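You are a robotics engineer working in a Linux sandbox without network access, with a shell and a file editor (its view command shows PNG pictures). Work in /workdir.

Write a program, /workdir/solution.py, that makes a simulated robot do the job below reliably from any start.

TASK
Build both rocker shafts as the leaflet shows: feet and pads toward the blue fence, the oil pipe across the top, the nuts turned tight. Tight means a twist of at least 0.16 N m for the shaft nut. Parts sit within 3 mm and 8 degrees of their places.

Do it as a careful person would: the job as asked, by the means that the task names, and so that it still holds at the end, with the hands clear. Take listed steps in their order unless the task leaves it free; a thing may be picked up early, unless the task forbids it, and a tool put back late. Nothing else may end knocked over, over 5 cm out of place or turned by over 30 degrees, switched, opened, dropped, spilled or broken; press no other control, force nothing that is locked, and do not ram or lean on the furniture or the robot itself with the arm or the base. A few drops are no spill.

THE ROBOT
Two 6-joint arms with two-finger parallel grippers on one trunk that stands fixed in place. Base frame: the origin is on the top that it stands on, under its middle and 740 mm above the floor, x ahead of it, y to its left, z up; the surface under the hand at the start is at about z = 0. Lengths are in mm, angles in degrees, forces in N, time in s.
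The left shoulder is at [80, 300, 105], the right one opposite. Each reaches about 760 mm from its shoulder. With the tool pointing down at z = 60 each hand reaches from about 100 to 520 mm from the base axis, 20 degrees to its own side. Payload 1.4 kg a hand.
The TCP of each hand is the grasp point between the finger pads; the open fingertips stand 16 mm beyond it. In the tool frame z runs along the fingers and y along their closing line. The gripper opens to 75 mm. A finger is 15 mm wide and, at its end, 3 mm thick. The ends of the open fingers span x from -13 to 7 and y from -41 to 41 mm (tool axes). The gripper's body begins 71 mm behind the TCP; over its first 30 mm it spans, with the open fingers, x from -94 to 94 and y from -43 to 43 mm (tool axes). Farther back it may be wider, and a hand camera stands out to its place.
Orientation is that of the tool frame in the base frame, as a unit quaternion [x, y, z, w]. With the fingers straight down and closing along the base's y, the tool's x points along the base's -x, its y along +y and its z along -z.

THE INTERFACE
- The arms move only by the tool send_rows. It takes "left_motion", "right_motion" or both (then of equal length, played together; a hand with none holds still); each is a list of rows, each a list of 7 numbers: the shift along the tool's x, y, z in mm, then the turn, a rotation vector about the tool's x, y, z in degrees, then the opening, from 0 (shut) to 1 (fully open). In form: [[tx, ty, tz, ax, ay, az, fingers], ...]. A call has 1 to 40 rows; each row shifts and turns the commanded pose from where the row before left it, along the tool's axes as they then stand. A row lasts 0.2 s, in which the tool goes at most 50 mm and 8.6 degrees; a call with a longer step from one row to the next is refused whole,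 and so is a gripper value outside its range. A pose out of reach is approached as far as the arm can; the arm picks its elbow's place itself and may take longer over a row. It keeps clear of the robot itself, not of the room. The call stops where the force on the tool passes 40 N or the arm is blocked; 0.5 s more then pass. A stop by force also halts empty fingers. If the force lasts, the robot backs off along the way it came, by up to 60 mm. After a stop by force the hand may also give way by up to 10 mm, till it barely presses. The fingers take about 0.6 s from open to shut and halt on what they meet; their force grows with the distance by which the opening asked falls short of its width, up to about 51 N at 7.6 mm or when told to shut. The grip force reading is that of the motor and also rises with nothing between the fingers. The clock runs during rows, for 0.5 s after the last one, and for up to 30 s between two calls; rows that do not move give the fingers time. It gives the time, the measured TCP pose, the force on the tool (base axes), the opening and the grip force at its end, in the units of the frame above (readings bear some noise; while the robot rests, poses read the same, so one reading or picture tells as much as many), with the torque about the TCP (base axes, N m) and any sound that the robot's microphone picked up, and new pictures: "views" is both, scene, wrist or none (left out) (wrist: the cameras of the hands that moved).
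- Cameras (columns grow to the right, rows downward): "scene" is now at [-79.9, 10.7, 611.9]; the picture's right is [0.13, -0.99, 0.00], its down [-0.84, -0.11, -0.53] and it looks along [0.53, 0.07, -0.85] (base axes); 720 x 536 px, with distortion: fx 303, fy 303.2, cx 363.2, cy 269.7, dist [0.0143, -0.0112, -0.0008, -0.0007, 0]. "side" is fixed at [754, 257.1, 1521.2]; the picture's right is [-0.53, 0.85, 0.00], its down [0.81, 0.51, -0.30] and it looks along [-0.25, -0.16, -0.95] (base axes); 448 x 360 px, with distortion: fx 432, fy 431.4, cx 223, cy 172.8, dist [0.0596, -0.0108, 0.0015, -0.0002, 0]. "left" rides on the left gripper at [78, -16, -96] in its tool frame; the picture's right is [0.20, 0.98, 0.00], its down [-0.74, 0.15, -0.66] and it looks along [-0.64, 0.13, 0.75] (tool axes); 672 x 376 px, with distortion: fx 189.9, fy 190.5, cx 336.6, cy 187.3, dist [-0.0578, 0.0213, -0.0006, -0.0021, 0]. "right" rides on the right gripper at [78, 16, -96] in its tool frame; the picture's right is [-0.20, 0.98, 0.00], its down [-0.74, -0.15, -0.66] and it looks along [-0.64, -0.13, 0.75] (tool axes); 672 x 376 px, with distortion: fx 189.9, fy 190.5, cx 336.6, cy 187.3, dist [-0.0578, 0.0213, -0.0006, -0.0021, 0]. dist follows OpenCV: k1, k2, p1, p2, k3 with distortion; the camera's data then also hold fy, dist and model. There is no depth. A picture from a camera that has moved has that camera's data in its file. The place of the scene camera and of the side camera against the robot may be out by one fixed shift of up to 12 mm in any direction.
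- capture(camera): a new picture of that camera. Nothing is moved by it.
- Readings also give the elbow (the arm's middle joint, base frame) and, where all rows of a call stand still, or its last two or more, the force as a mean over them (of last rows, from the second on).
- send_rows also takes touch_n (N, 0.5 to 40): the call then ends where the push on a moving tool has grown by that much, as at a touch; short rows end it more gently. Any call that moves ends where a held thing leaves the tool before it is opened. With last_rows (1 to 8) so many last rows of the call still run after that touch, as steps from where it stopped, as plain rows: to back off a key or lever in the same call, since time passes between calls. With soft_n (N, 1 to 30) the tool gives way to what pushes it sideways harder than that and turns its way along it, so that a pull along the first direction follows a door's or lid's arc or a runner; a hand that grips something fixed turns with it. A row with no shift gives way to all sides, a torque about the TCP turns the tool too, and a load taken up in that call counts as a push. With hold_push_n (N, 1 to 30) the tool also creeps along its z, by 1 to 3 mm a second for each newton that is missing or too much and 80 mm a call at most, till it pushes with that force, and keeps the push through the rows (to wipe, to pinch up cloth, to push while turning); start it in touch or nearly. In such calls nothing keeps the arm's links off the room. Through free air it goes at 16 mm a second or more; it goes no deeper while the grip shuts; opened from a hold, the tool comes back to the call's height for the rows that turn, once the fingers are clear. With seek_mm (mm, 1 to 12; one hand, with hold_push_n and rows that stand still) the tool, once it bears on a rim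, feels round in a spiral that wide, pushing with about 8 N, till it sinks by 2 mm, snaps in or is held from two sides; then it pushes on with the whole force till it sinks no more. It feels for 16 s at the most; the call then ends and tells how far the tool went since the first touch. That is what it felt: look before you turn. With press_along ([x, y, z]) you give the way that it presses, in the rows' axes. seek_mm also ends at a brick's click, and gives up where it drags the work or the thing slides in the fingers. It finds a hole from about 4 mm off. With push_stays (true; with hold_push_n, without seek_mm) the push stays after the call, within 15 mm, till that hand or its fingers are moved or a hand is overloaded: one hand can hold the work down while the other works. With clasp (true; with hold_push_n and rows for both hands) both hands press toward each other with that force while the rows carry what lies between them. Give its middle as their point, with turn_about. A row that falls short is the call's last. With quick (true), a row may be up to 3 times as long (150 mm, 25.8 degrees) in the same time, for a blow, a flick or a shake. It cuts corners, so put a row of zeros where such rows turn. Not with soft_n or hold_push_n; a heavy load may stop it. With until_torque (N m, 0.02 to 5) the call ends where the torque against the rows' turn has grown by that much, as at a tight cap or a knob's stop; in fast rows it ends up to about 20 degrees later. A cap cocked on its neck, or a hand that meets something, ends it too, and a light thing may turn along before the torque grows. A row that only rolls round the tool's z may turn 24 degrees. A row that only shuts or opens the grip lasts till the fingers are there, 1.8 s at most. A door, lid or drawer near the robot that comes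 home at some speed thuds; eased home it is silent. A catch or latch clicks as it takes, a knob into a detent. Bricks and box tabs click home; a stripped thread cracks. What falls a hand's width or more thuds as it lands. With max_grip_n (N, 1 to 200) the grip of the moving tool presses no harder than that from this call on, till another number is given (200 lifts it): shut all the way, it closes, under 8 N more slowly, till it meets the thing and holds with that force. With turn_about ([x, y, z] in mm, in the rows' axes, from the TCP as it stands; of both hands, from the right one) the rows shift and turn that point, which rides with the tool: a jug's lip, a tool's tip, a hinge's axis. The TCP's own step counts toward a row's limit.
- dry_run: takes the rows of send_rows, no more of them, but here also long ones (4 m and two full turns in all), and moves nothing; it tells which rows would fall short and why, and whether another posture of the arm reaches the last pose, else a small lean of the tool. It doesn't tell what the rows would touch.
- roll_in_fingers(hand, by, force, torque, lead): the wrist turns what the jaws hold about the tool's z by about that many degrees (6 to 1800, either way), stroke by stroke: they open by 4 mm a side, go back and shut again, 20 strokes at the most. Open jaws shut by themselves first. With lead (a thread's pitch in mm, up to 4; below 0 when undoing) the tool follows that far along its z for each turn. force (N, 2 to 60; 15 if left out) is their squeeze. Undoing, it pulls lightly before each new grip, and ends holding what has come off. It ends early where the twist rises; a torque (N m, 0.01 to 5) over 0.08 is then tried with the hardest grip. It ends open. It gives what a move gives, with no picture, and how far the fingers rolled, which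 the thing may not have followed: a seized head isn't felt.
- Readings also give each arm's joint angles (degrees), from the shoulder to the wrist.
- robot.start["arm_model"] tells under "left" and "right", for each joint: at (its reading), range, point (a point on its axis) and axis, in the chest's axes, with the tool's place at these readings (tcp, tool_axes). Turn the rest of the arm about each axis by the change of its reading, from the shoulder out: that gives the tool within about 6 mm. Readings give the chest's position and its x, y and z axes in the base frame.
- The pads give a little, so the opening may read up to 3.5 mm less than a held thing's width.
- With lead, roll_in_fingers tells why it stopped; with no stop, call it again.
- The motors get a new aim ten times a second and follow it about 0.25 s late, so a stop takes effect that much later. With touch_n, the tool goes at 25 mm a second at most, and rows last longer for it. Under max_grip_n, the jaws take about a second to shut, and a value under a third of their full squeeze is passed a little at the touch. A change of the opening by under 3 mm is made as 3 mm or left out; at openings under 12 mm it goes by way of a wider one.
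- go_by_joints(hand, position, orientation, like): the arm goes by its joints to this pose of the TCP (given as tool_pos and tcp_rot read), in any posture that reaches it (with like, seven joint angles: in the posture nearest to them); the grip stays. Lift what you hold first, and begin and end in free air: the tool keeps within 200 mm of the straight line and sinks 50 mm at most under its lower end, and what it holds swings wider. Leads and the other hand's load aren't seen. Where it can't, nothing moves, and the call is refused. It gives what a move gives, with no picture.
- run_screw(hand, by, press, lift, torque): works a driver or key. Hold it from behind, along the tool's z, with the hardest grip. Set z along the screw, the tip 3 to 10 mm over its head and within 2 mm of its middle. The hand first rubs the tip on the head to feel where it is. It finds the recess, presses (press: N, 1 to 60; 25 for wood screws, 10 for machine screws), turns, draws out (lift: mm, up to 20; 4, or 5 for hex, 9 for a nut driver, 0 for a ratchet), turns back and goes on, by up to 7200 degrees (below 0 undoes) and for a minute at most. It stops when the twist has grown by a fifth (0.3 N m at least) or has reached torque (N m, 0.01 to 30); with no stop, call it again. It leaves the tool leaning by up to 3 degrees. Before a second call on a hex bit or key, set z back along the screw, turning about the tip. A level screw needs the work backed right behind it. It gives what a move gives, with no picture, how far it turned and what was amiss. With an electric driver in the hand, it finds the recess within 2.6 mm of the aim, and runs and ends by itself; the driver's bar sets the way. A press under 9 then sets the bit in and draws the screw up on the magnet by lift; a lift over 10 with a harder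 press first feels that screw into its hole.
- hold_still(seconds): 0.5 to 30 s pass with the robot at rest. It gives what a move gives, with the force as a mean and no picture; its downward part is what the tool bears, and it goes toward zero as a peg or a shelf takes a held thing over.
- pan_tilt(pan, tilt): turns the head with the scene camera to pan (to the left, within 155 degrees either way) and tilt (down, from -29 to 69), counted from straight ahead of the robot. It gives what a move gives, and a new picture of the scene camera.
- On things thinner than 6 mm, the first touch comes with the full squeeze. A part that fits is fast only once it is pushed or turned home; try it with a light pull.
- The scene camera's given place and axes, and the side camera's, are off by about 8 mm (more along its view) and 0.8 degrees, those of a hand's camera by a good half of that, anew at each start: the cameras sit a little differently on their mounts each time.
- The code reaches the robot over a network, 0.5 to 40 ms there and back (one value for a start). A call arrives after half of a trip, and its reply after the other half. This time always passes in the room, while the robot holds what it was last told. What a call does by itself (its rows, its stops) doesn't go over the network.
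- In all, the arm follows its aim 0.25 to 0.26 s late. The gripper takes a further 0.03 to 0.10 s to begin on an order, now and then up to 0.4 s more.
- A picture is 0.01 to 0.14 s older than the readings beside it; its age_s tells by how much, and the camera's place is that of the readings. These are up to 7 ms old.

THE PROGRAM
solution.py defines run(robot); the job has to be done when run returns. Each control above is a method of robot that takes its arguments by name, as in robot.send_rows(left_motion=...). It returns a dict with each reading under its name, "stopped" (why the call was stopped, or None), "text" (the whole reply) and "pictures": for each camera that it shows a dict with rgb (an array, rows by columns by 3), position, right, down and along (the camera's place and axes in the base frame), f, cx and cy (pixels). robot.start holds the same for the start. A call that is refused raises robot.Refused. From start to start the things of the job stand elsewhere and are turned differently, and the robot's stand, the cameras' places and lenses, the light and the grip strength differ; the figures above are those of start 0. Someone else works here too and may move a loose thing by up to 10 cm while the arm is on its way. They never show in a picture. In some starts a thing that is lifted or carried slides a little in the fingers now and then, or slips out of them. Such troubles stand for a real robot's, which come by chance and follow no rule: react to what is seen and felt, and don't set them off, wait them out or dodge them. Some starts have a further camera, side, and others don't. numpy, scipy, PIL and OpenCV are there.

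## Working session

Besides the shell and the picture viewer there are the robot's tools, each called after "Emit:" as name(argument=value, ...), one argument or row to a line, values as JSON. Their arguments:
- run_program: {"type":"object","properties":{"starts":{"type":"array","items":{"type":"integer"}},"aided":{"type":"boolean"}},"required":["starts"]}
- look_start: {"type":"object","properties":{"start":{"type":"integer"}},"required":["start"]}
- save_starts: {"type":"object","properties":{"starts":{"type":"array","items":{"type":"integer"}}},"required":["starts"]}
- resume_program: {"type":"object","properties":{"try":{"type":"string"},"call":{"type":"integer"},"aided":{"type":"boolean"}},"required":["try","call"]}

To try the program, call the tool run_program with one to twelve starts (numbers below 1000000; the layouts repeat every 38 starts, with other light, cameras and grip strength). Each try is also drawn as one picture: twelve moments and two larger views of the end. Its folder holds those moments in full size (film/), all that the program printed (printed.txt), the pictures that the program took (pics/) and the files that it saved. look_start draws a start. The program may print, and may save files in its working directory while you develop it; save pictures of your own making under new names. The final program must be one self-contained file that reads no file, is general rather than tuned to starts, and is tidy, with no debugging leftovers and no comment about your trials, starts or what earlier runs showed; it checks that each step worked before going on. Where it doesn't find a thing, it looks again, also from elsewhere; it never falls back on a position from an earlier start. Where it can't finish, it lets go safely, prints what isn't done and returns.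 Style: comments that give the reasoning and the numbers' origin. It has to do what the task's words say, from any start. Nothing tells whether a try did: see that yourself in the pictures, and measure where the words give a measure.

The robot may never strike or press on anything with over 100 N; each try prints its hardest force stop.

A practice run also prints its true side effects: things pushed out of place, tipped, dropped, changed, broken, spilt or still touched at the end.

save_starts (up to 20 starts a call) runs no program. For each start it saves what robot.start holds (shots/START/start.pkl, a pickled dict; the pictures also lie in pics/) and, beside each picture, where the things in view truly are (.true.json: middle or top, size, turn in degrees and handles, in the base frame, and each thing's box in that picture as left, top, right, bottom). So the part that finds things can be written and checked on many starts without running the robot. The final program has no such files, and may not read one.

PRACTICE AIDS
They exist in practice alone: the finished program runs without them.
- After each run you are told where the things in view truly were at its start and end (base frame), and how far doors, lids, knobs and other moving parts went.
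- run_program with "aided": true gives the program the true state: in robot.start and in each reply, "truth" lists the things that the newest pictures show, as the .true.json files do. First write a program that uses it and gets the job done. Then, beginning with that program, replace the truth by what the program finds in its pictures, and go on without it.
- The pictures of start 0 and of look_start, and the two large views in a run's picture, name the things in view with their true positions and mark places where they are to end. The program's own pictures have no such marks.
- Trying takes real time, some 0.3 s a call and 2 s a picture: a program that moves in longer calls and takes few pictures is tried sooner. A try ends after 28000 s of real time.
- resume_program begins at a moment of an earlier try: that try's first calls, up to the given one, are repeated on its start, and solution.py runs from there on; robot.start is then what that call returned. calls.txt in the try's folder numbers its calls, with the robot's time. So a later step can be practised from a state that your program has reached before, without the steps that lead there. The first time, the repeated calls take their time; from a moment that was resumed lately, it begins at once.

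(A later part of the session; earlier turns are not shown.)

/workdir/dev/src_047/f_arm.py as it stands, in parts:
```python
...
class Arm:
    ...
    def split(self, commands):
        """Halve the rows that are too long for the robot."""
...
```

View /workdir/v/m.png

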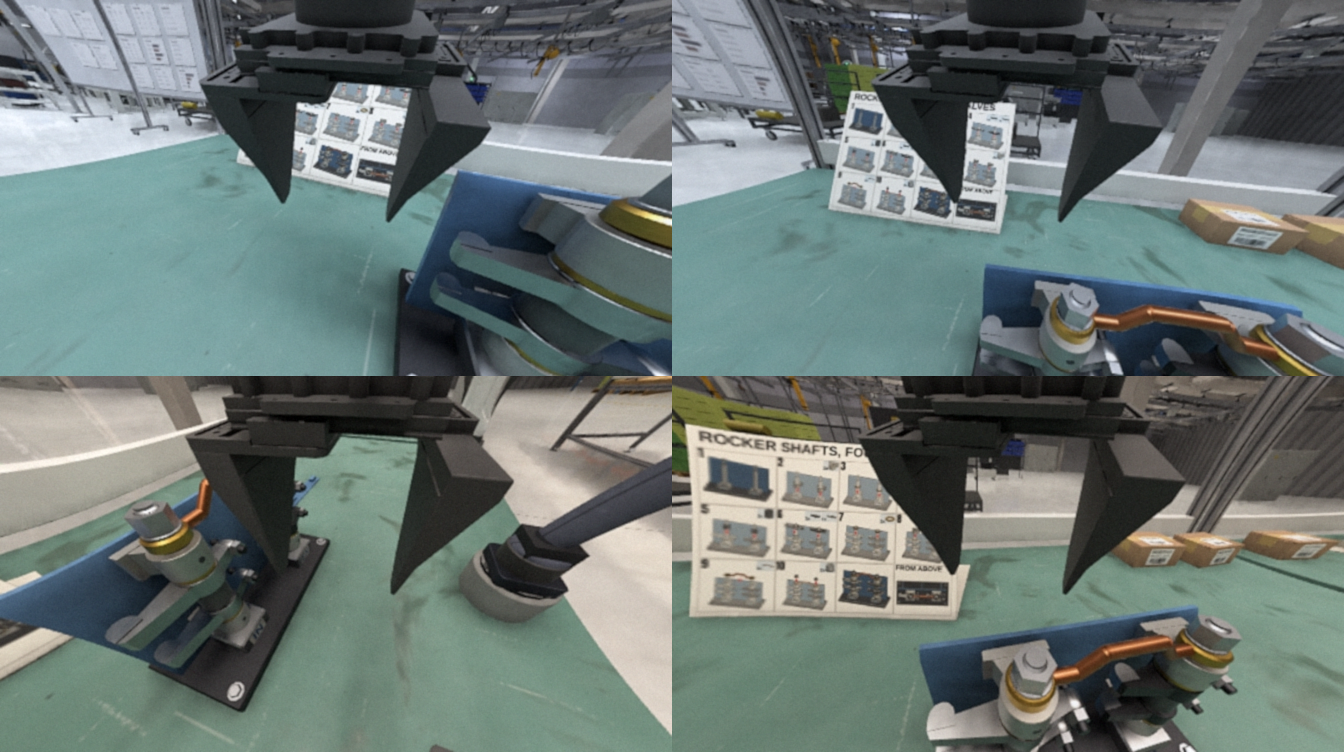

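Emit:
run_program(
  starts=[544,545,546,547,548,549,550,551,552,553,554,555],
)

```text
start 544: the program ran to its end; ended at 2090 s after 920 calls; force stops 0; side effects: none; picture: runs/048_start544/film.png
truly, at the start (base frame, mm): shaft pedestal middle [595.0, -132.0, 11.0], turned 114.0 degrees; thrust washer middle [450.0, -27.0, 14.0], turned -90.0 degrees; inlet rocker middle [425.0, 430.0, 8.0], turned 136.0 degrees; spacer sleeve middle [257.0, 17.0, 12.0], turned 9.0 degrees; inlet rocker middle [206.0, 350.0, 8.0], turned -19.0 degrees; thrust washer middle [450.0, -89.0, 14.0], turned -90.0 degrees; shaft pedestal middle [376.0, -315.0, 11.0], turned -11.0 degrees; shaft pedestal middle [131.0, -60.0, 11.0], turned 145.0 degrees; thrust washer middle [450.0, -151.0, 14.0], turned -90.0 degrees; exhaust rocker middle [395.0, 572.0, 8.0], turned -97.0 degrees; spacer sleeve middle [525.0, 30.0, 12.0], turned 157.0 degrees; exhaust rocker middle [156.0, 481.0, 8.0], turned -31.0 degrees; thrust washer middle [450.0, -213.0, 14.0], turned -90.0 degrees; shaft pedestal middle [362.0, -158.0, 11.0], turned 13.0 degrees; oil pipe middle [170.0, 188.0, 12.0], turned -23.0 degrees; shaft nut middle [499.0, 230.0, 8.0], turned 96.0 degrees
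truly, at the end (base frame, mm): shaft pedestal middle [366.0, 85.0, 137.0], turned -91.0 degrees; thrust washer middle [360.0, 215.0, 64.0], turned -105.0 degrees; inlet rocker middle [361.0, 223.0, 74.0], turned -89.0 degrees; spacer sleeve middle [360.0, 215.0, 94.0], turned -3.0 degrees; inlet rocker middle [361.0, 223.0, 114.0], turned -90.0 degrees; thrust washer middle [360.0, 85.0, 64.0], turned -90.0 degrees; shaft pedestal middle [366.0, 85.0, 51.0], turned -89.0 degrees; shaft pedestal middle [366.0, 215.0, 51.0], turned -90.0 degrees; thrust washer middle [360.0, 215.0, 124.0], turned -91.0 degrees; exhaust rocker middle [361.0, 90.0, 114.0], turned -89.0 degrees; spacer sleeve middle [360.0, 85.0, 94.0], turned 127.0 degrees; exhaust rocker middle [361.0, 89.0, 74.0], turned -90.0 degrees; thrust washer middle [360.0, 85.0, 124.0], turned -45.0 degrees; shaft pedestal middle [366.0, 215.0, 137.0], turned -91.0 degrees; oil pipe middle [359.0, 149.0, 161.0], turned -90.0 degrees; shaft nut middle [360.0, 85.0, 166.0], turned -17.0 degrees
A nut is tight, at 0.41 N m.
A nut is tight, at 0.44 N m.

start 545: the program ran to its end; ended at 2473 s after 1085 calls; force stops 0; side effects: none; picture: runs/048_start545/film.png
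truly, at the start (base frame, mm): shaft pedestal middle [197.0, 70.0, 11.0], turned -163.0 degrees; thrust washer middle [450.0, -27.0, 14.0], turned -90.0 degrees; inlet rocker middle [253.0, 279.0, 8.0], turned 72.0 degrees; spacer sleeve middle [380.0, -261.0, 12.0], turned -172.0 degrees; inlet rocker middle [413.0, 340.0, 8.0], turned -167.0 degrees; thrust washer middle [450.0, -89.0, 14.0], turned -90.0 degrees; shaft pedestal middle [273.0, -203.0, 11.0], turned -41.0 degrees; shaft pedestal middle [185.0, -5.0, 11.0], turned -29.0 degrees; thrust washer middle [450.0, -151.0, 14.0], turned -90.0 degrees; exhaust rocker middle [398.0, 588.0, 8.0], turned 98.0 degrees; spacer sleeve middle [188.0, -96.0, 12.0], turned -25.0 degrees; exhaust rocker middle [151.0, 438.0, 8.0], turned -36.0 degrees; thrust washer middle [450.0, -213.0, 14.0], turned -90.0 degrees; shaft pedestal middle [528.0, -194.0, 11.0], turned 15.0 degrees; oil pipe middle [428.0, 456.0, 12.0], turned 138.0 degrees; shaft nut middle [234.0, 373.0, 8.0], turned 127.0 degrees
truly, at the end (base frame, mm): shaft pedestal middle [366.0, 215.0, 51.0], turned -91.0 degrees; thrust washer middle [360.0, 215.0, 64.0], turned -121.0 degrees; inlet rocker middle [361.0, 223.0, 74.0], turned -90.0 degrees; spacer sleeve middle [360.0, 85.0, 94.0], turned -157.0 degrees; inlet rocker middle [361.0, 224.0, 114.0], turned -89.0 degrees; thrust washer middle [360.0, 85.0, 64.0], turned -104.0 degrees; shaft pedestal middle [366.0, 215.0, 137.0], turned -92.0 degrees; shaft pedestal middle [366.0, 85.0, 51.0], turned -90.0 degrees; thrust washer middle [360.0, 215.0, 124.0], turned -75.0 degrees; exhaust rocker middle [361.0, 89.0, 74.0], turned -90.0 degrees; spacer sleeve middle [360.0, 215.0, 94.0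], turned -40.0 degrees; exhaust rocker middle [361.0, 90.0, 114.0], turned -89.0 degrees; thrust washer middle [360.0, 85.0, 124.0], turned -45.0 degrees; shaft pedestal middle [366.0, 85.0, 137.0], turned -90.0 degrees; oil pipe middle [360.0, 150.0, 161.0], turned 89.0 degrees; shaft nut middle [360.0, 85.0, 166.0], turned -78.0 degrees
A nut is tight, at 0.53 N m.
A nut is tight, at 0.52 N m.

start 546: the program ran to its end; ended at 2579 s after 1036 calls; force stops 0; side effects: none; picture: runs/048_start546/film.png
truly, at the start (base frame, mm): shaft pedestal middle [582.0, 62.0, 11.0], turned 7.0 degrees; thrust washer middle [450.0, 73.0, 14.0], turned -90.0 degrees; inlet rocker middle [181.0, 366.0, 8.0], turned 11.0 degrees; spacer sleeve middle [369.0, 57.0, 12.0], turned -138.0 degrees; inlet rocker middle [428.0, 631.0, 8.0], turned -99.0 degrees; thrust washer middle [450.0, 11.0, 14.0], turned -90.0 degrees; shaft pedestal middle [351.0, -19.0, 11.0], turned 129.0 degrees; shaft pedestal middle [438.0, -224.0, 11.0], turned 39.0 degrees; thrust washer middle [450.0, -51.0, 14.0], turned -90.0 degrees; exhaust rocker middle [301.0, 672.0, 8.0], turned 161.0 degrees; spacer sleeve middle [255.0, 120.0, 12.0], turned -100.0 degrees; exhaust rocker middle [237.0, 513.0, 8.0], turned 145.0 degrees; thrust washer middle [450.0, -113.0, 14.0], turned -90.0 degrees; shaft pedestal middle [344.0, -168.0, 11.0], turned 109.0 degrees; oil pipe middle [166.0, 147.0, 12.0], turned -94.0 degrees; shaft nut middle [282.0, 214.0, 8.0], turned -91.0 degrees
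truly, at the end (base frame, mm): shaft pedestal middle [366.0, 185.0, 137.0], turned -91.0 degrees; thrust washer middle [360.0, 315.0, 64.0], turned -104.0 degrees; inlet rocker middle [361.0, 323.0, 114.0], turned -90.0 degrees; spacer sleeve middle [360.0, 185.0, 94.0], turned -152.0 degrees; inlet rocker middle [362.0, 323.0, 74.0], turned -92.0 degrees; thrust washer middle [360.0, 185.0, 64.0], turned 15.0 degrees; shaft pedestal middle [366.0, 315.0, 51.0], turned -90.0 degrees; shaft pedestal middle [366.0, 185.0, 51.0], turned -91.0 degrees; thrust washer middle [360.0, 315.0, 124.0], turned -120.0 degrees; exhaust rocker middle [361.0, 189.0, 114.0], turned -90.0 degrees; spacer sleeve middle [360.0, 315.0, 94.0], turned -115.0 degrees; exhaust rocker middle [361.0, 189.0, 74.0], turned -90.0 degrees; thrust washer middle [360.0, 185.0, 124.0], turned -76.0 degrees; shaft pedestal middle [366.0, 315.0, 137.0], turned -91.0 degrees; oil pipe middle [360.0, 250.0, 161.0], turned 89.0 degrees; shaft nut middle [360.0, 185.0, 166.0], turned 162.0 degrees
Trying again, as the left arm touched something.
Trying again, as the fingers met something beside the inlet rocker.
Trying again, as the fingers missed the inlet rocker.
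A nut is tight, at 0.44 N m.
A nut is tight, at 0.56 N m.

start 547: the program ran to its end; ended at 2182 s after 929 calls; force stops 0; side effects: none; picture: runs/048_start547/film.png
truly, at the start (base frame, mm): shaft pedestal middle [541.0, -174.0, 11.0], turned -180.0 degrees; thrust washer middle [400.0, -77.0, 14.0], turned -90.0 degrees; inlet rocker middle [51.0, 123.0, 8.0], turned -76.0 degrees; spacer sleeve middle [314.0, -106.0, 12.0], turned 132.0 degrees; inlet rocker middle [266.0, 326.0, 8.0], turned -39.0 degrees; thrust washer middle [400.0, -139.0, 14.0], turned -90.0 degrees; shaft pedestal middle [513.0, 29.0, 11.0], turned -133.0 degrees; shaft pedestal middle [192.0, -361.0, 11.0], turned -118.0 degrees; thrust washer middle [400.0, -201.0, 14.0], turned -90.0 degrees; exhaust rocker middle [132.0, 463.0, 8.0], turned 155.0 degrees; spacer sleeve middle [131.0, -149.0, 12.0], turned -170.0 degrees; exhaust rocker middle [400.0, 317.0, 8.0], turned 105.0 degrees; thrust washer middle [400.0, -263.0, 14.0], turned -90.0 degrees; shaft pedestal middle [507.0, -344.0, 11.0], turned -96.0 degrees; oil pipe middle [176.0, 39.0, 12.0], turned 52.0 degrees; shaft nut middle [227.0, 421.0, 8.0], turned -90.0 degrees
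truly, at the end (base frame, mm): shaft pedestal middle [316.0, 165.0, 137.0], turned -91.0 degrees; thrust washer middle [310.0, 165.0, 124.0], turned -180.0 degrees; inlet rocker middle [311.0, 174.0, 114.0], turned -89.0 degrees; spacer sleeve middle [310.0, 35.0, 94.0], turned 119.0 degrees; inlet rocker middle [311.0, 173.0, 74.0], turned -90.0 degrees; thrust washer middle [310.0, 35.0, 124.0], turned -45.0 degrees; shaft pedestal middle [316.0, 165.0, 51.0], turned -90.0 degrees; shaft pedestal middle [316.0, 35.0, 137.0], turned -89.0 degrees; thrust washer middle [310.0, 35.0, 64.0], turned -74.0 degrees; exhaust rocker middle [311.0, 40.0, 114.0], turned -89.0 degrees; spacer sleeve middle [310.0, 165.0, 94.0], turned -42.0 degrees; exhaust rocker middle [311.0, 39.0, 74.0], turned -92.0 degrees; thrust washer middle [310.0, 165.0, 64.0], turned -45.0 degrees; shaft pedestal middle [316.0, 35.0, 51.0], turned -90.0 degrees; oil pipe middle [309.0, 100.0, 161.0], turned 90.0 degrees; shaft nut middle [310.0, 35.0, 166.0], turned -79.0 degrees
A nut is tight, at 0.55 N m.
A nut is tight, at 0.56 N m.

start 548: the program ran to its end; ended at 2500 s after 1006 calls; force stops 0; side effects: none; picture: runs/048_start548/film.png
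truly, at the start (base frame, mm): shaft pedestal middle [151.0, 28.0, 11.0], turned 58.0 degrees; thrust washer middle [450.0, -127.0, 14.0], turned -90.0 degrees; inlet rocker middle [369.0, 247.0, 8.0], turned -26.0 degrees; spacer sleeve middle [195.0, -49.0, 12.0], turned 163.0 degrees; inlet rocker middle [444.0, 464.0, 8.0], turned -169.0 degrees; thrust washer middle [450.0, -189.0, 14.0], turned -90.0 degrees; shaft pedestal middle [559.0, -191.0, 11.0], turned 147.0 degrees; shaft pedestal middle [494.0, 77.0, 11.0], turned -174.0 degrees; thrust washer middle [450.0, -251.0, 14.0], turned -90.0 degrees; exhaust rocker middle [343.0, 362.0, 8.0], turned 117.0 degrees; spacer sleeve middle [307.0, -151.0, 12.0], turned 151.0 degrees; exhaust rocker middle [180.0, 270.0, 8.0], turned 54.0 degrees; thrust washer middle [450.0, -313.0, 14.0], turned -90.0 degrees; shaft pedestal middle [526.0, -17.0, 11.0], turned -79.0 degrees; oil pipe middle [274.0, 165.0, 12.0], turned 92.0 degrees; shaft nut middle [465.0, 237.0, 8.0], turned 58.0 degrees
truly, at the end (base frame, mm): shaft pedestal middle [366.0, -15.0, 51.0], turned -89.0 degrees; thrust washer middle [360.0, 115.0, 64.0], turned -120.0 degrees; inlet rocker middle [361.0, 123.0, 74.0], turned -89.0 degrees; spacer sleeve middle [360.0, -15.0, 94.0], turned 133.0 degrees; inlet rocker middle [361.0, 124.0, 114.0], turned -89.0 degrees; thrust washer middle [360.0, -15.0, 64.0], turned -75.0 degrees; shaft pedestal middle [366.0, 115.0, 137.0], turned -91.0 degrees; shaft pedestal middle [366.0, 115.0, 51.0], turned -90.0 degrees; thrust washer middle [360.0, 115.0, 124.0], turned -45.0 degrees; exhaust rocker middle [361.0, -10.0, 74.0], turned -90.0 degrees; spacer sleeve middle [360.0, 115.0, 94.0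], turned -135.0 degrees; exhaust rocker middle [361.0, -10.0, 114.0], turned -89.0 degrees; thrust washer middle [360.0, -15.0, 124.0], turned -45.0 degrees; shaft pedestal middle [366.0, -15.0, 137.0], turned -88.0 degrees; oil pipe middle [359.0, 50.0, 161.0], turned 90.0 degrees; shaft nut middle [360.0, 115.0, 166.0], turned 42.0 degrees
Trying again, as the right arm was stopped: stopped in row 8 (right hand): the held thing left the tool; the commanded pose is now the measured one.
Trying again, as the left arm was stopped: stopped in row 6 (left hand): the held thing left the tool; the commanded pose is now the measured one.
A nut is tight, at 0.45 N m.
A nut is tight, at 0.50 N m.

start 549: the program ran to its end; ended at 2429 s after 1007 calls; force stops 0; side effects: none; picture: runs/048_start549/film.png
truly, at the start (base frame, mm): shaft pedestal middle [432.0, 55.0, 11.0], turned 46.0 degrees; thrust washer middle [299.0, -54.0, 14.0], turned -135.0 degrees; inlet rocker middle [222.0, 347.0, 8.0], turned 94.0 degrees; spacer sleeve middle [361.0, -65.0, 12.0], turned -179.0 degrees; inlet rocker middle [551.0, 294.0, 8.0], turned -57.0 degrees; thrust washer middle [255.0, -98.0, 14.0], turned -135.0 degrees; shaft pedestal middle [277.0, -233.0, 11.0], turned 61.0 degrees; shaft pedestal middle [367.0, -151.0, 11.0], turned 47.0 degrees; thrust washer middle [211.0, -142.0, 14.0], turned -135.0 degrees; exhaust rocker middle [525.0, 567.0, 8.0], turned -115.0 degrees; spacer sleeve middle [110.0, 59.0, 12.0], turned 62.0 degrees; exhaust rocker middle [685.0, 349.0, 8.0], turned -175.0 degrees; thrust washer middle [168.0, -186.0, 14.0], turned -135.0 degrees; shaft pedestal middle [160.0, 224.0, 11.0], turned -37.0 degrees; oil pipe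 middle [591.0, 152.0, 12.0], turned 57.0 degrees; shaft nut middle [542.0, 401.0, 8.0], turned -158.0 degrees
truly, at the end (base frame, mm): shaft pedestal middle [319.0, 84.0, 137.0], turned -136.0 degrees; thrust washer middle [315.0, 88.0, 64.0], turned -150.0 degrees; inlet rocker middle [414.0, 185.0, 74.0], turned -137.0 degrees; spacer sleeve middle [407.0, 180.0, 94.0], turned 105.0 degrees; inlet rocker middle [413.0, 185.0, 114.0], turned -135.0 degrees; thrust washer middle [407.0, 180.0, 64.0], turned -104.0 degrees; shaft pedestal middle [319.0, 84.0, 51.0], turned -134.0 degrees; shaft pedestal middle [411.0, 176.0, 51.0], turned -136.0 degrees; thrust washer middle [406.0, 180.0, 124.0], turned -1.0 degrees; exhaust rocker middle [319.0, 90.0, 74.0], turned -136.0 degrees; spacer sleeve middle [315.0, 88.0, 94.0], turned 106.0 degrees; exhaust rocker middle [318.0, 90.0, 114.0], turned -138.0 degrees; thrust washer middle [314.0, 88.0, 124.0], turned 0.0 degrees; shaft pedestal middle [411.0, 176.0, 137.0], turned -136.0 degrees; oil pipe middle [360.0, 134.0, 161.0], turned 45.0 degrees; shaft nut middle [315.0, 88.0, 166.0], turned 119.0 degrees
Trying again, as the inlet rocker isn't where it was.
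A nut is tight, at 0.61 N m.
A nut is tight, at 0.45 N m.

start 550: the program ran to its end; ended at 2392 s after 1014 calls; force stops 0; side effects: none; picture: runs/048_start550/film.png
truly, at the start (base frame, mm): shaft pedestal middle [373.0, -152.0, 11.0], turned -125.0 degrees; thrust washer middle [450.0, -127.0, 14.0], turned -90.0 degrees; inlet rocker middle [153.0, 84.0, 8.0], turned 2.0 degrees; spacer sleeve middle [168.0, -209.0, 12.0], turned -116.0 degrees; inlet rocker middle [317.0, 437.0, 8.0], turned -63.0 degrees; thrust washer middle [450.0, -189.0, 14.0], turned -90.0 degrees; shaft pedestal middle [313.0, -309.0, 11.0], turned 50.0 degrees; shaft pedestal middle [262.0, -94.0, 11.0], turned 163.0 degrees; thrust washer middle [450.0, -251.0, 14.0], turned -90.0 degrees; exhaust rocker middle [282.0, 198.0, 8.0], turned 73.0 degrees; spacer sleeve middle [382.0, -344.0, 12.0], turned -61.0 degrees; exhaust rocker middle [422.0, 341.0, 8.0], turned 88.0 degrees; thrust washer middle [450.0, -313.0, 14.0], turned -90.0 degrees; shaft pedestal middle [223.0, -276.0, 11.0], turned 85.0 degrees; oil pipe middle [553.0, 27.0, 12.0], turned -171.0 degrees; shaft nut middle [213.0, 214.0, 8.0], turned 47.0 degrees
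truly, at the end (base frame, mm): shaft pedestal middle [366.0, -15.0, 51.0], turned -90.0 degrees; thrust washer middle [360.0, 115.0, 124.0], turned -120.0 degrees; inlet rocker middle [361.0, 123.0, 114.0], turned -92.0 degrees; spacer sleeve middle [360.0, 115.0, 94.0], turned -10.0 degrees; inlet rocker middle [361.0, 123.0, 74.0], turned -90.0 degrees; thrust washer middle [360.0, -15.0, 124.0], turned -44.0 degrees; shaft pedestal middle [366.0, 115.0, 137.0], turned -92.0 degrees; shaft pedestal middle [366.0, 115.0, 51.0], turned -89.0 degrees; thrust washer middle [360.0, -15.0, 64.0], turned -75.0 degrees; exhaust rocker middle [361.0, -11.0, 114.0], turned -92.0 degrees; spacer sleeve middle [360.0, -15.0, 94.0], turned -46.0 degrees; exhaust rocker middle [361.0, -11.0, 74.0], turned -90.0 degrees; thrust washer middle [360.0, 115.0, 64.0], turned -120.0 degrees; shaft pedestal middle [366.0, -15.0, 137.0], turned -89.0 degrees; oil pipe middle [360.0, 50.0, 161.0], turned -91.0 degrees; shaft nut middle [360.0, 115.0, 166.0], turned -16.0 degrees
Trying again, as the fingers missed the pipe.
A nut is tight, at 0.42 N m.
A nut is tight, at 0.50 N m.

start 551: the program ran to its end; ended at 2741 s after 1098 calls; force stops 1, the hardest at 40 N; side effects: none; picture: runs/048_start551/film.png
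truly, at the start (base frame, mm): shaft pedestal middle [483.0, 23.0, 11.0], turned 76.0 degrees; thrust washer middle [370.0, 16.0, 14.0], turned -135.0 degrees; inlet rocker middle [525.0, 393.0, 8.0], turned -23.0 degrees; spacer sleeve middle [135.0, -54.0, 12.0], turned -63.0 degrees; inlet rocker middle [313.0, 273.0, 8.0], turned 73.0 degrees; thrust washer middle [326.0, -28.0, 14.0], turned -135.0 degrees; shaft pedestal middle [110.0, 108.0, 11.0], turned 177.0 degrees; shaft pedestal middle [426.0, -98.0, 11.0], turned -163.0 degrees; thrust washer middle [282.0, -71.0, 14.0], turned -135.0 degrees; exhaust rocker middle [754.0, 337.0, 8.0], turned -90.0 degrees; spacer sleeve middle [91.0, 9.0, 12.0], turned -78.0 degrees; exhaust rocker middle [579.0, 523.0, 8.0], turned -135.0 degrees; thrust washer middle [238.0, -115.0, 14.0], turned -135.0 degrees; shaft pedestal middle [205.0, 314.0, 11.0], turned 83.0 degrees; oil pipe middle [579.0, 120.0, 12.0], turned -126.0 degrees; shaft nut middle [489.0, 113.0, 8.0], turned -155.0 degrees
truly, at the end (base frame, mm): shaft pedestal middle [390.0, 155.0, 51.0], turned -135.0 degrees; thrust washer middle [385.0, 159.0, 124.0], turned -105.0 degrees; inlet rocker middle [484.0, 256.0, 114.0], turned -136.0 degrees; spacer sleeve middle [478.0, 251.0, 94.0], turned 72.0 degrees; inlet rocker middle [484.0, 256.0, 74.0], turned -137.0 degrees; thrust washer middle [477.0, 251.0, 124.0], turned -165.0 degrees; shaft pedestal middle [481.0, 247.0, 137.0], turned -135.0 degrees; shaft pedestal middle [482.0, 247.0, 51.0], turned -135.0 degrees; thrust washer middle [477.0, 251.0, 64.0], turned -45.0 degrees; exhaust rocker middle [389.0, 161.0, 114.0], turned -135.0 degrees; spacer sleeve middle [385.0, 159.0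, 94.0], turned 11.0 degrees; exhaust rocker middle [389.0, 161.0, 74.0], turned -135.0 degrees; thrust washer middle [386.0, 159.0, 64.0], turned -30.0 degrees; shaft pedestal middle [390.0, 155.0, 137.0], turned -136.0 degrees; oil pipe middle [430.0, 205.0, 161.0], turned -135.0 degrees; shaft nut middle [385.0, 159.0, 166.0], turned 56.0 degrees
Trying again, as the exhaust rocker isn't where it was.
Trying again, as the exhaust rocker isn't where it was.
Trying again, as the right arm was stopped: stopped in row 10 (right hand): the held thing left the tool; the commanded pose is now the measured one.
A nut is tight, at 0.44 N m.
Trying again, as the right arm was stopped: stopped in row 7 (right hand): the force on the tool passed its limit at 40 N (the readings are from after the stop); the commanded pose is now the measured one.
A nut is tight, at 0.45 N m.

start 552: the program ran to its end; ended at 2179 s after 927 calls; force stops 0; side effects: none; picture: runs/048_start552/film.png
truly, at the start (base frame, mm): shaft pedestal middle [315.0, -129.0, 11.0], turned 154.0 degrees; thrust washer middle [450.0, -127.0, 14.0], turned -90.0 degrees; inlet rocker middle [178.0, 174.0, 8.0], turned -179.0 degrees; spacer sleeve middle [235.0, -304.0, 12.0], turned 46.0 degrees; inlet rocker middle [519.0, 106.0, 8.0], turned 66.0 degrees; thrust washer middle [450.0, -189.0, 14.0], turned -90.0 degrees; shaft pedestal middle [136.0, -63.0, 11.0], turned -103.0 degrees; shaft pedestal middle [244.0, -15.0, 11.0], turned -49.0 degrees; thrust washer middle [450.0, -251.0, 14.0], turned -90.0 degrees; exhaust rocker middle [377.0, 287.0, 8.0], turned 15.0 degrees; spacer sleeve middle [638.0, -228.0, 12.0], turned 170.0 degrees; exhaust rocker middle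 [174.0, 260.0, 8.0], turned -99.0 degrees; thrust washer middle [450.0, -313.0, 14.0], turned -90.0 degrees; shaft pedestal middle [526.0, -4.0, 11.0], turned 174.0 degrees; oil pipe middle [267.0, 131.0, 12.0], turned -91.0 degrees; shaft nut middle [283.0, 245.0, 8.0], turned -89.0 degrees
truly, at the end (base frame, mm): shaft pedestal middle [366.0, -15.0, 137.0], turned -88.0 degrees; thrust washer middle [360.0, 115.0, 64.0], turned -120.0 degrees; inlet rocker middle [361.0, 123.0, 74.0], turned -90.0 degrees; spacer sleeve middle [360.0, 115.0, 94.0], turned 72.0 degrees; inlet rocker middle [361.0, 123.0, 114.0], turned -90.0 degrees; thrust washer middle [360.0, -15.0, 64.0], turned -76.0 degrees; shaft pedestal middle [366.0, 115.0, 137.0], turned -91.0 degrees; shaft pedestal middle [366.0, 115.0, 51.0], turned -90.0 degrees; thrust washer middle [360.0, 115.0, 124.0], turned -45.0 degrees; exhaust rocker middle [361.0, -11.0, 74.0], turned -90.0 degrees; spacer sleeve middle [360.0, -15.0, 94.0], turned -175.0 degrees; exhaust rocker middle [361.0, -11.0, 114.0], turned -90.0 degrees; thrust washer middle [360.0, -15.0, 124.0], turned -45.0 degrees; shaft pedestal middle [366.0, -15.0, 51.0], turned -90.0 degrees; oil pipe middle [359.0, 50.0, 161.0], turned -90.0 degrees; shaft nut middle [360.0, 115.0, 166.0], turned -80.0 degrees
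A nut is tight, at 0.50 N m.
A nut is tight, at 0.52 N m.

start 553: the program ran to its end; ended at 2334 s after 979 calls; force stops 0; side effects: none; picture: runs/048_start553/film.png
truly, at the start (base frame, mm): shaft pedestal middle [422.0, -403.0, 11.0], turned 142.0 degrees; thrust washer middle [450.0, -127.0, 14.0], turned -90.0 degrees; inlet rocker middle [147.0, 183.0, 8.0], turned 174.0 degrees; spacer sleeve middle [640.0, -234.0, 12.0], turned -44.0 degrees; inlet rocker middle [278.0, 194.0, 8.0], turned -154.0 degrees; thrust washer middle [450.0, -189.0, 14.0], turned -90.0 degrees; shaft pedestal middle [194.0, -36.0, 11.0], turned 130.0 degrees; shaft pedestal middle [272.0, -248.0, 11.0], turned 157.0 degrees; thrust washer middle [450.0, -251.0, 14.0], turned -90.0 degrees; exhaust rocker middle [324.0, 445.0, 8.0], turned 20.0 degrees; spacer sleeve middle [519.0, -283.0, 12.0], turned -64.0 degrees; exhaust rocker middle [280.0, 317.0, 8.0], turned 123.0 degrees; thrust washer middle [450.0, -313.0, 14.0], turned -90.0 degrees; shaft pedestal middle [524.0, -71.0, 11.0], turned 113.0 degrees; oil pipe middle [461.0, 157.0, 12.0], turned -71.0 degrees; shaft nut middle [501.0, 11.0, 8.0], turned 36.0 degrees
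truly, at the end (base frame, mm): shaft pedestal middle [366.0, -15.0, 137.0], turned -91.0 degrees; thrust washer middle [360.0, -15.0, 64.0], turned -90.0 degrees; inlet rocker middle [361.0, 123.0, 114.0], turned -89.0 degrees; spacer sleeve middle [360.0, 115.0, 94.0], turned -15.0 degrees; inlet rocker middle [361.0, 123.0, 74.0], turned -90.0 degrees; thrust washer middle [360.0, 115.0, 124.0], turned -43.0 degrees; shaft pedestal middle [366.0, 115.0, 51.0], turned -90.0 degrees; shaft pedestal middle [366.0, -15.0, 51.0], turned -90.0 degrees; thrust washer middle [360.0, -15.0, 124.0], turned -44.0 degrees; exhaust rocker middle [361.0, -10.0, 114.0], turned -89.0 degrees; spacer sleeve middle [360.0, -15.0, 94.0], turned -48.0 degrees; exhaust rocker middle [361.0, -11.0, 74.0], turned -91.0 degrees; thrust washer middle [360.0, 115.0, 64.0], turned -68.0 degrees; shaft pedestal middle [366.0, 115.0, 137.0], turned -89.0 degrees; oil pipe middle [359.0, 50.0, 161.0], turned -90.0 degrees; shaft nut middle [360.0, -15.0, 166.0], turned -31.0 degrees
Trying again, as the right arm was stopped: stopped in row 9 (right hand): the held thing left the tool; the commanded pose is now the measured one.
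A nut is tight, at 0.53 N m.
A nut is tight, at 0.54 N m.

start 554: the program ran to its end; ended at 2325 s after 967 calls; force stops 0; side effects: none; picture: runs/048_start554/film.png
truly, at the start (base frame, mm): shaft pedestal middle [308.0, -217.0, 11.0], turned -1.0 degrees; thrust washer middle [450.0, -77.0, 14.0], turned -90.0 degrees; inlet rocker middle [194.0, 219.0, 8.0], turned 15.0 degrees; spacer sleeve middle [354.0, -79.0, 12.0], turned 33.0 degrees; inlet rocker middle [343.0, 319.0, 8.0], turned -137.0 degrees; thrust washer middle [450.0, -139.0, 14.0], turned -90.0 degrees; shaft pedestal middle [504.0, -358.0, 11.0], turned -19.0 degrees; shaft pedestal middle [609.0, -93.0, 11.0], turned 107.0 degrees; thrust washer middle [450.0, -201.0, 14.0], turned -90.0 degrees; exhaust rocker middle [379.0, 596.0, 8.0], turned -12.0 degrees; spacer sleeve middle [527.0, 67.0, 12.0], turned -103.0 degrees; exhaust rocker middle [423.0, 441.0, 8.0], turned -10.0 degrees; thrust washer middle [450.0, -263.0, 14.0], turned -90.0 degrees; shaft pedestal middle [62.0, -143.0, 11.0], turned -15.0 degrees; oil pipe middle [183.0, -48.0, 12.0], turned 138.0 degrees; shaft nut middle [329.0, 429.0, 8.0], turned 17.0 degrees
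truly, at the end (base frame, mm): shaft pedestal middle [366.0, 35.0, 51.0], turned -90.0 degrees; thrust washer middle [360.0, 165.0, 124.0], turned -179.0 degrees; inlet rocker middle [361.0, 173.0, 74.0], turned -91.0 degrees; spacer sleeve middle [360.0, 165.0, 94.0], turned 32.0 degrees; inlet rocker middle [361.0, 173.0, 114.0], turned -89.0 degrees; thrust washer middle [360.0, 165.0, 64.0], turned -135.0 degrees; shaft pedestal middle [366.0, 165.0, 51.0], turned -90.0 degrees; shaft pedestal middle [366.0, 165.0, 137.0], turned -88.0 degrees; thrust washer middle [360.0, 35.0, 124.0], turned -45.0 degrees; exhaust rocker middle [361.0, 40.0, 114.0], turned -89.0 degrees; spacer sleeve middle [360.0, 35.0, 94.0], turned -57.0 degrees; exhaust rocker middle [361.0, 40.0, 74.0], turned -90.0 degrees; thrust washer middle [360.0, 35.0, 64.0], turned -74.0 degrees; shaft pedestal middle [366.0, 35.0, 137.0], turned -91.0 degrees; oil pipe middle [359.0, 99.0, 161.0], turned 90.0 degrees; shaft nut middle [360.0, 165.0, 166.0], turned -92.0 degrees
Trying again, as the pedestal isn't where it was.
A nut is tight, at 0.41 N m.
A nut is tight, at 0.45 N m.

start 555: the program ran to its end; ended at 2713 s after 1090 calls; force stops 0; side effects: none; picture: runs/048_start555/film.png
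truly, at the start (base frame, mm): shaft pedestal middle [296.0, -436.0, 11.0], turned 56.0 degrees; thrust washer middle [450.0, -327.0, 14.0], turned -90.0 degrees; inlet rocker middle [182.0, 134.0, 8.0], turned 110.0 degrees; spacer sleeve middle [205.0, -192.0, 12.0], turned 126.0 degrees; inlet rocker middle [111.0, -124.0, 8.0], turned 136.0 degrees; thrust washer middle [450.0, -389.0, 14.0], turned -90.0 degrees; shaft pedestal middle [487.0, -234.0, 11.0], turned 80.0 degrees; shaft pedestal middle [640.0, -262.0, 11.0], turned 46.0 degrees; thrust washer middle [450.0, -451.0, 14.0], turned -90.0 degrees; exhaust rocker middle [346.0, 283.0, 8.0], turned 36.0 degrees; spacer sleeve middle [570.0, -582.0, 12.0], turned 143.0 degrees; exhaust rocker middle [325.0, 128.0, 8.0], turned 45.0 degrees; thrust washer middle [450.0, -513.0, 14.0], turned -90.0 degrees; shaft pedestal middle [209.0, -285.0, 11.0], turned 132.0 degrees; oil pipe middle [119.0, -464.0, 12.0], turned 94.0 degrees; shaft nut middle [520.0, -138.0, 8.0], turned 77.0 degrees
truly, at the end (base frame, mm): shaft pedestal middle [366.0, -85.0, 51.0], turned -90.0 degrees; thrust washer middle [360.0, -215.0, 64.0], turned -106.0 degrees; inlet rocker middle [361.0, -77.0, 74.0], turned -90.0 degrees; spacer sleeve middle [360.0, -215.0, 94.0], turned -83.0 degrees; inlet rocker middle [361.0, -77.0, 114.0], turned -91.0 degrees; thrust washer middle [360.0, -85.0, 64.0], turned -75.0 degrees; shaft pedestal middle [366.0, -85.0, 137.0], turned -90.0 degrees; shaft pedestal middle [366.0, -215.0, 51.0], turned -90.0 degrees; thrust washer middle [360.0, -85.0, 124.0], turned -15.0 degrees; exhaust rocker middle [361.0, -211.0, 114.0], turned -91.0 degrees; spacer sleeve middle [360.0, -85.0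, 94.0], turned 173.0 degrees; exhaust rocker middle [361.0, -211.0, 74.0], turned -91.0 degrees; thrust washer middle [360.0, -215.0, 124.0], turned -45.0 degrees; shaft pedestal middle [366.0, -215.0, 137.0], turned -89.0 degrees; oil pipe middle [359.0, -150.0, 161.0], turned -90.0 degrees; shaft nut middle [360.0, -85.0, 166.0], turned -20.0 degrees
Trying again, as the left arm was stopped: stopped in row 9 (left hand): the held thing left the tool; the commanded pose is now the measured one.
A nut is tight, at 0.55 N m.
A nut is tight, at 0.46 N m.
```

```bash
cd /workdir/dev; cat > last.py <<'EOF'
"""Of each try of a batch, the late hand picture that shows most copper (the pipe), upright."""
import cv2,glob,numpy as np,sys
out=[]
for d in sorted(glob.glob('/workdir/runs/%s_*'%sys.argv[1])):
    fs=sorted(glob.glob(d+'/pics/*.png'),key=lambda f:int(f.split('/')[-1].split('_')[0]))[-4:]
    best=[]
    for f in fs:
        im=cv2.imread(f)[::-1,::-1].copy(); h=cv2.cvtColor(im,cv2.COLOR_BGR2HSV)
        m=(h[...,0]>17)&(h[...,0]<32)&(h[...,1]>130)&(h[...,2]>90); m[:150]=0
        n,_,st,c=cv2.connectedComponentsWithStats(cv2.dilate(m.astype(np.uint8),np.ones((25,25))))
        k=[i for i in range(1,n) if st[i,4]>1000 and 25<c[i,0]<647]
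        best.append((min(len(k),2)+1e-3*len(best),im))
    im=max(best,key=lambda b:b[0])[1][110:376,46:626]; im=cv2.resize(im,None,fx=0.8,fy=0.8,interpolation=cv2.INTER_AREA); cv2.putText(im,d[-3:],(3,16),0,0.6,(0,255,255),2); out.append(im)
out+=[0*out[0]]*(-len(out)%3)
cv2.imwrite('/workdir/v/m.png',np.vstack([np.hstack(out[i:i+3]) for i in range(0,len(out),3)]))
EOF
python last.py 048
```

```text
(no output)
```

View /workdir/v/m.png

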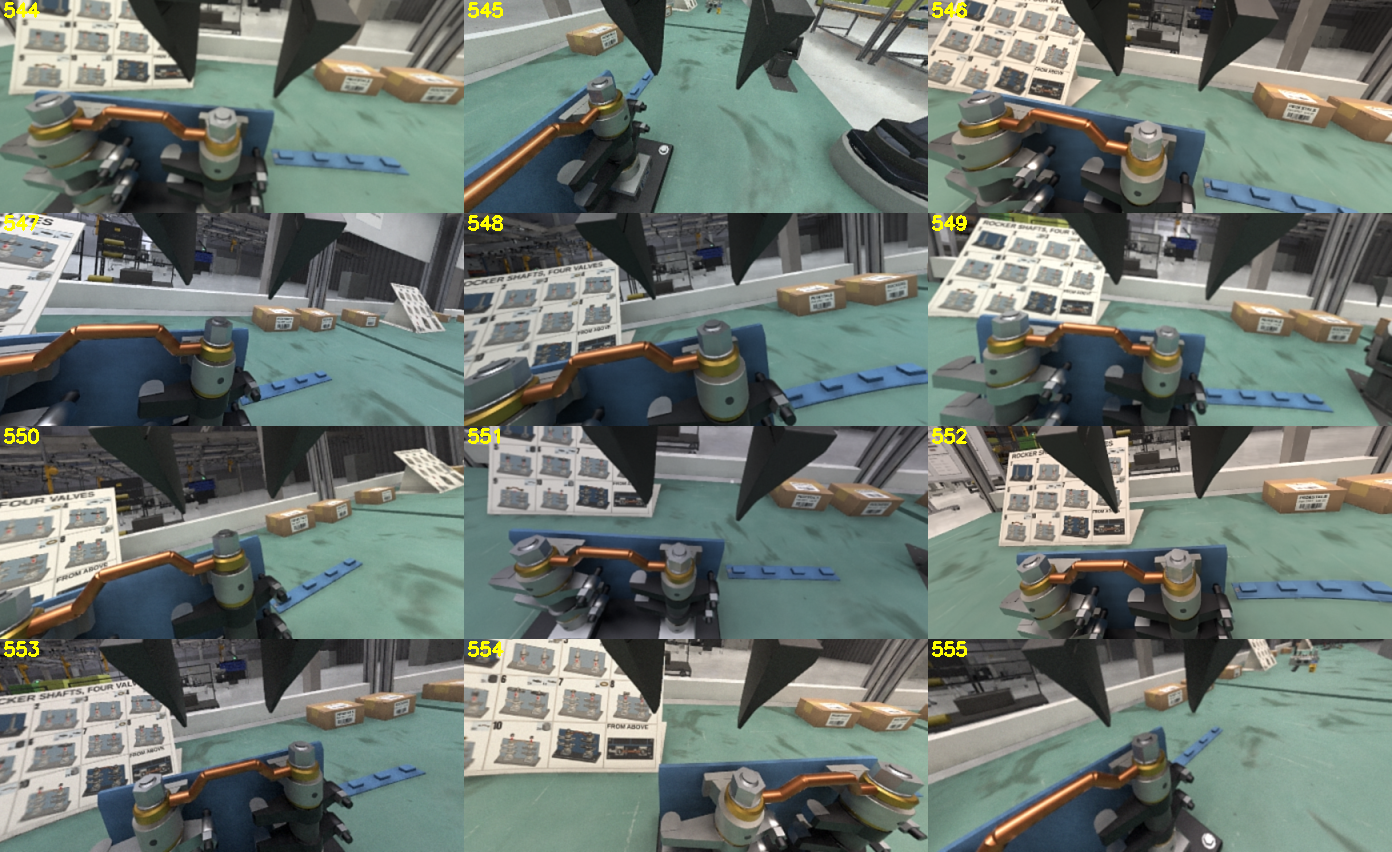

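```bash
cd /workdir/dev; python - <<'EOF'
import cv2,glob,numpy as np
out=[]
for s in (545,547):
    fs=sorted(glob.glob('/workdir/runs/048_start%d/pics/*.png'%s),key=lambda f:int(f.split('/')[-1].split('_')[0]))
    out.append(np.hstack([cv2.resize(cv2.imread(f)[::-1,::-1],None,fx=.6,fy=.6,interpolation=cv2.INTER_AREA) for f in fs[-4:-1]]))
cv2.imwrite('/workdir/v/m.png',np.vstack(out))
EOF
```

```text
(no output)
```

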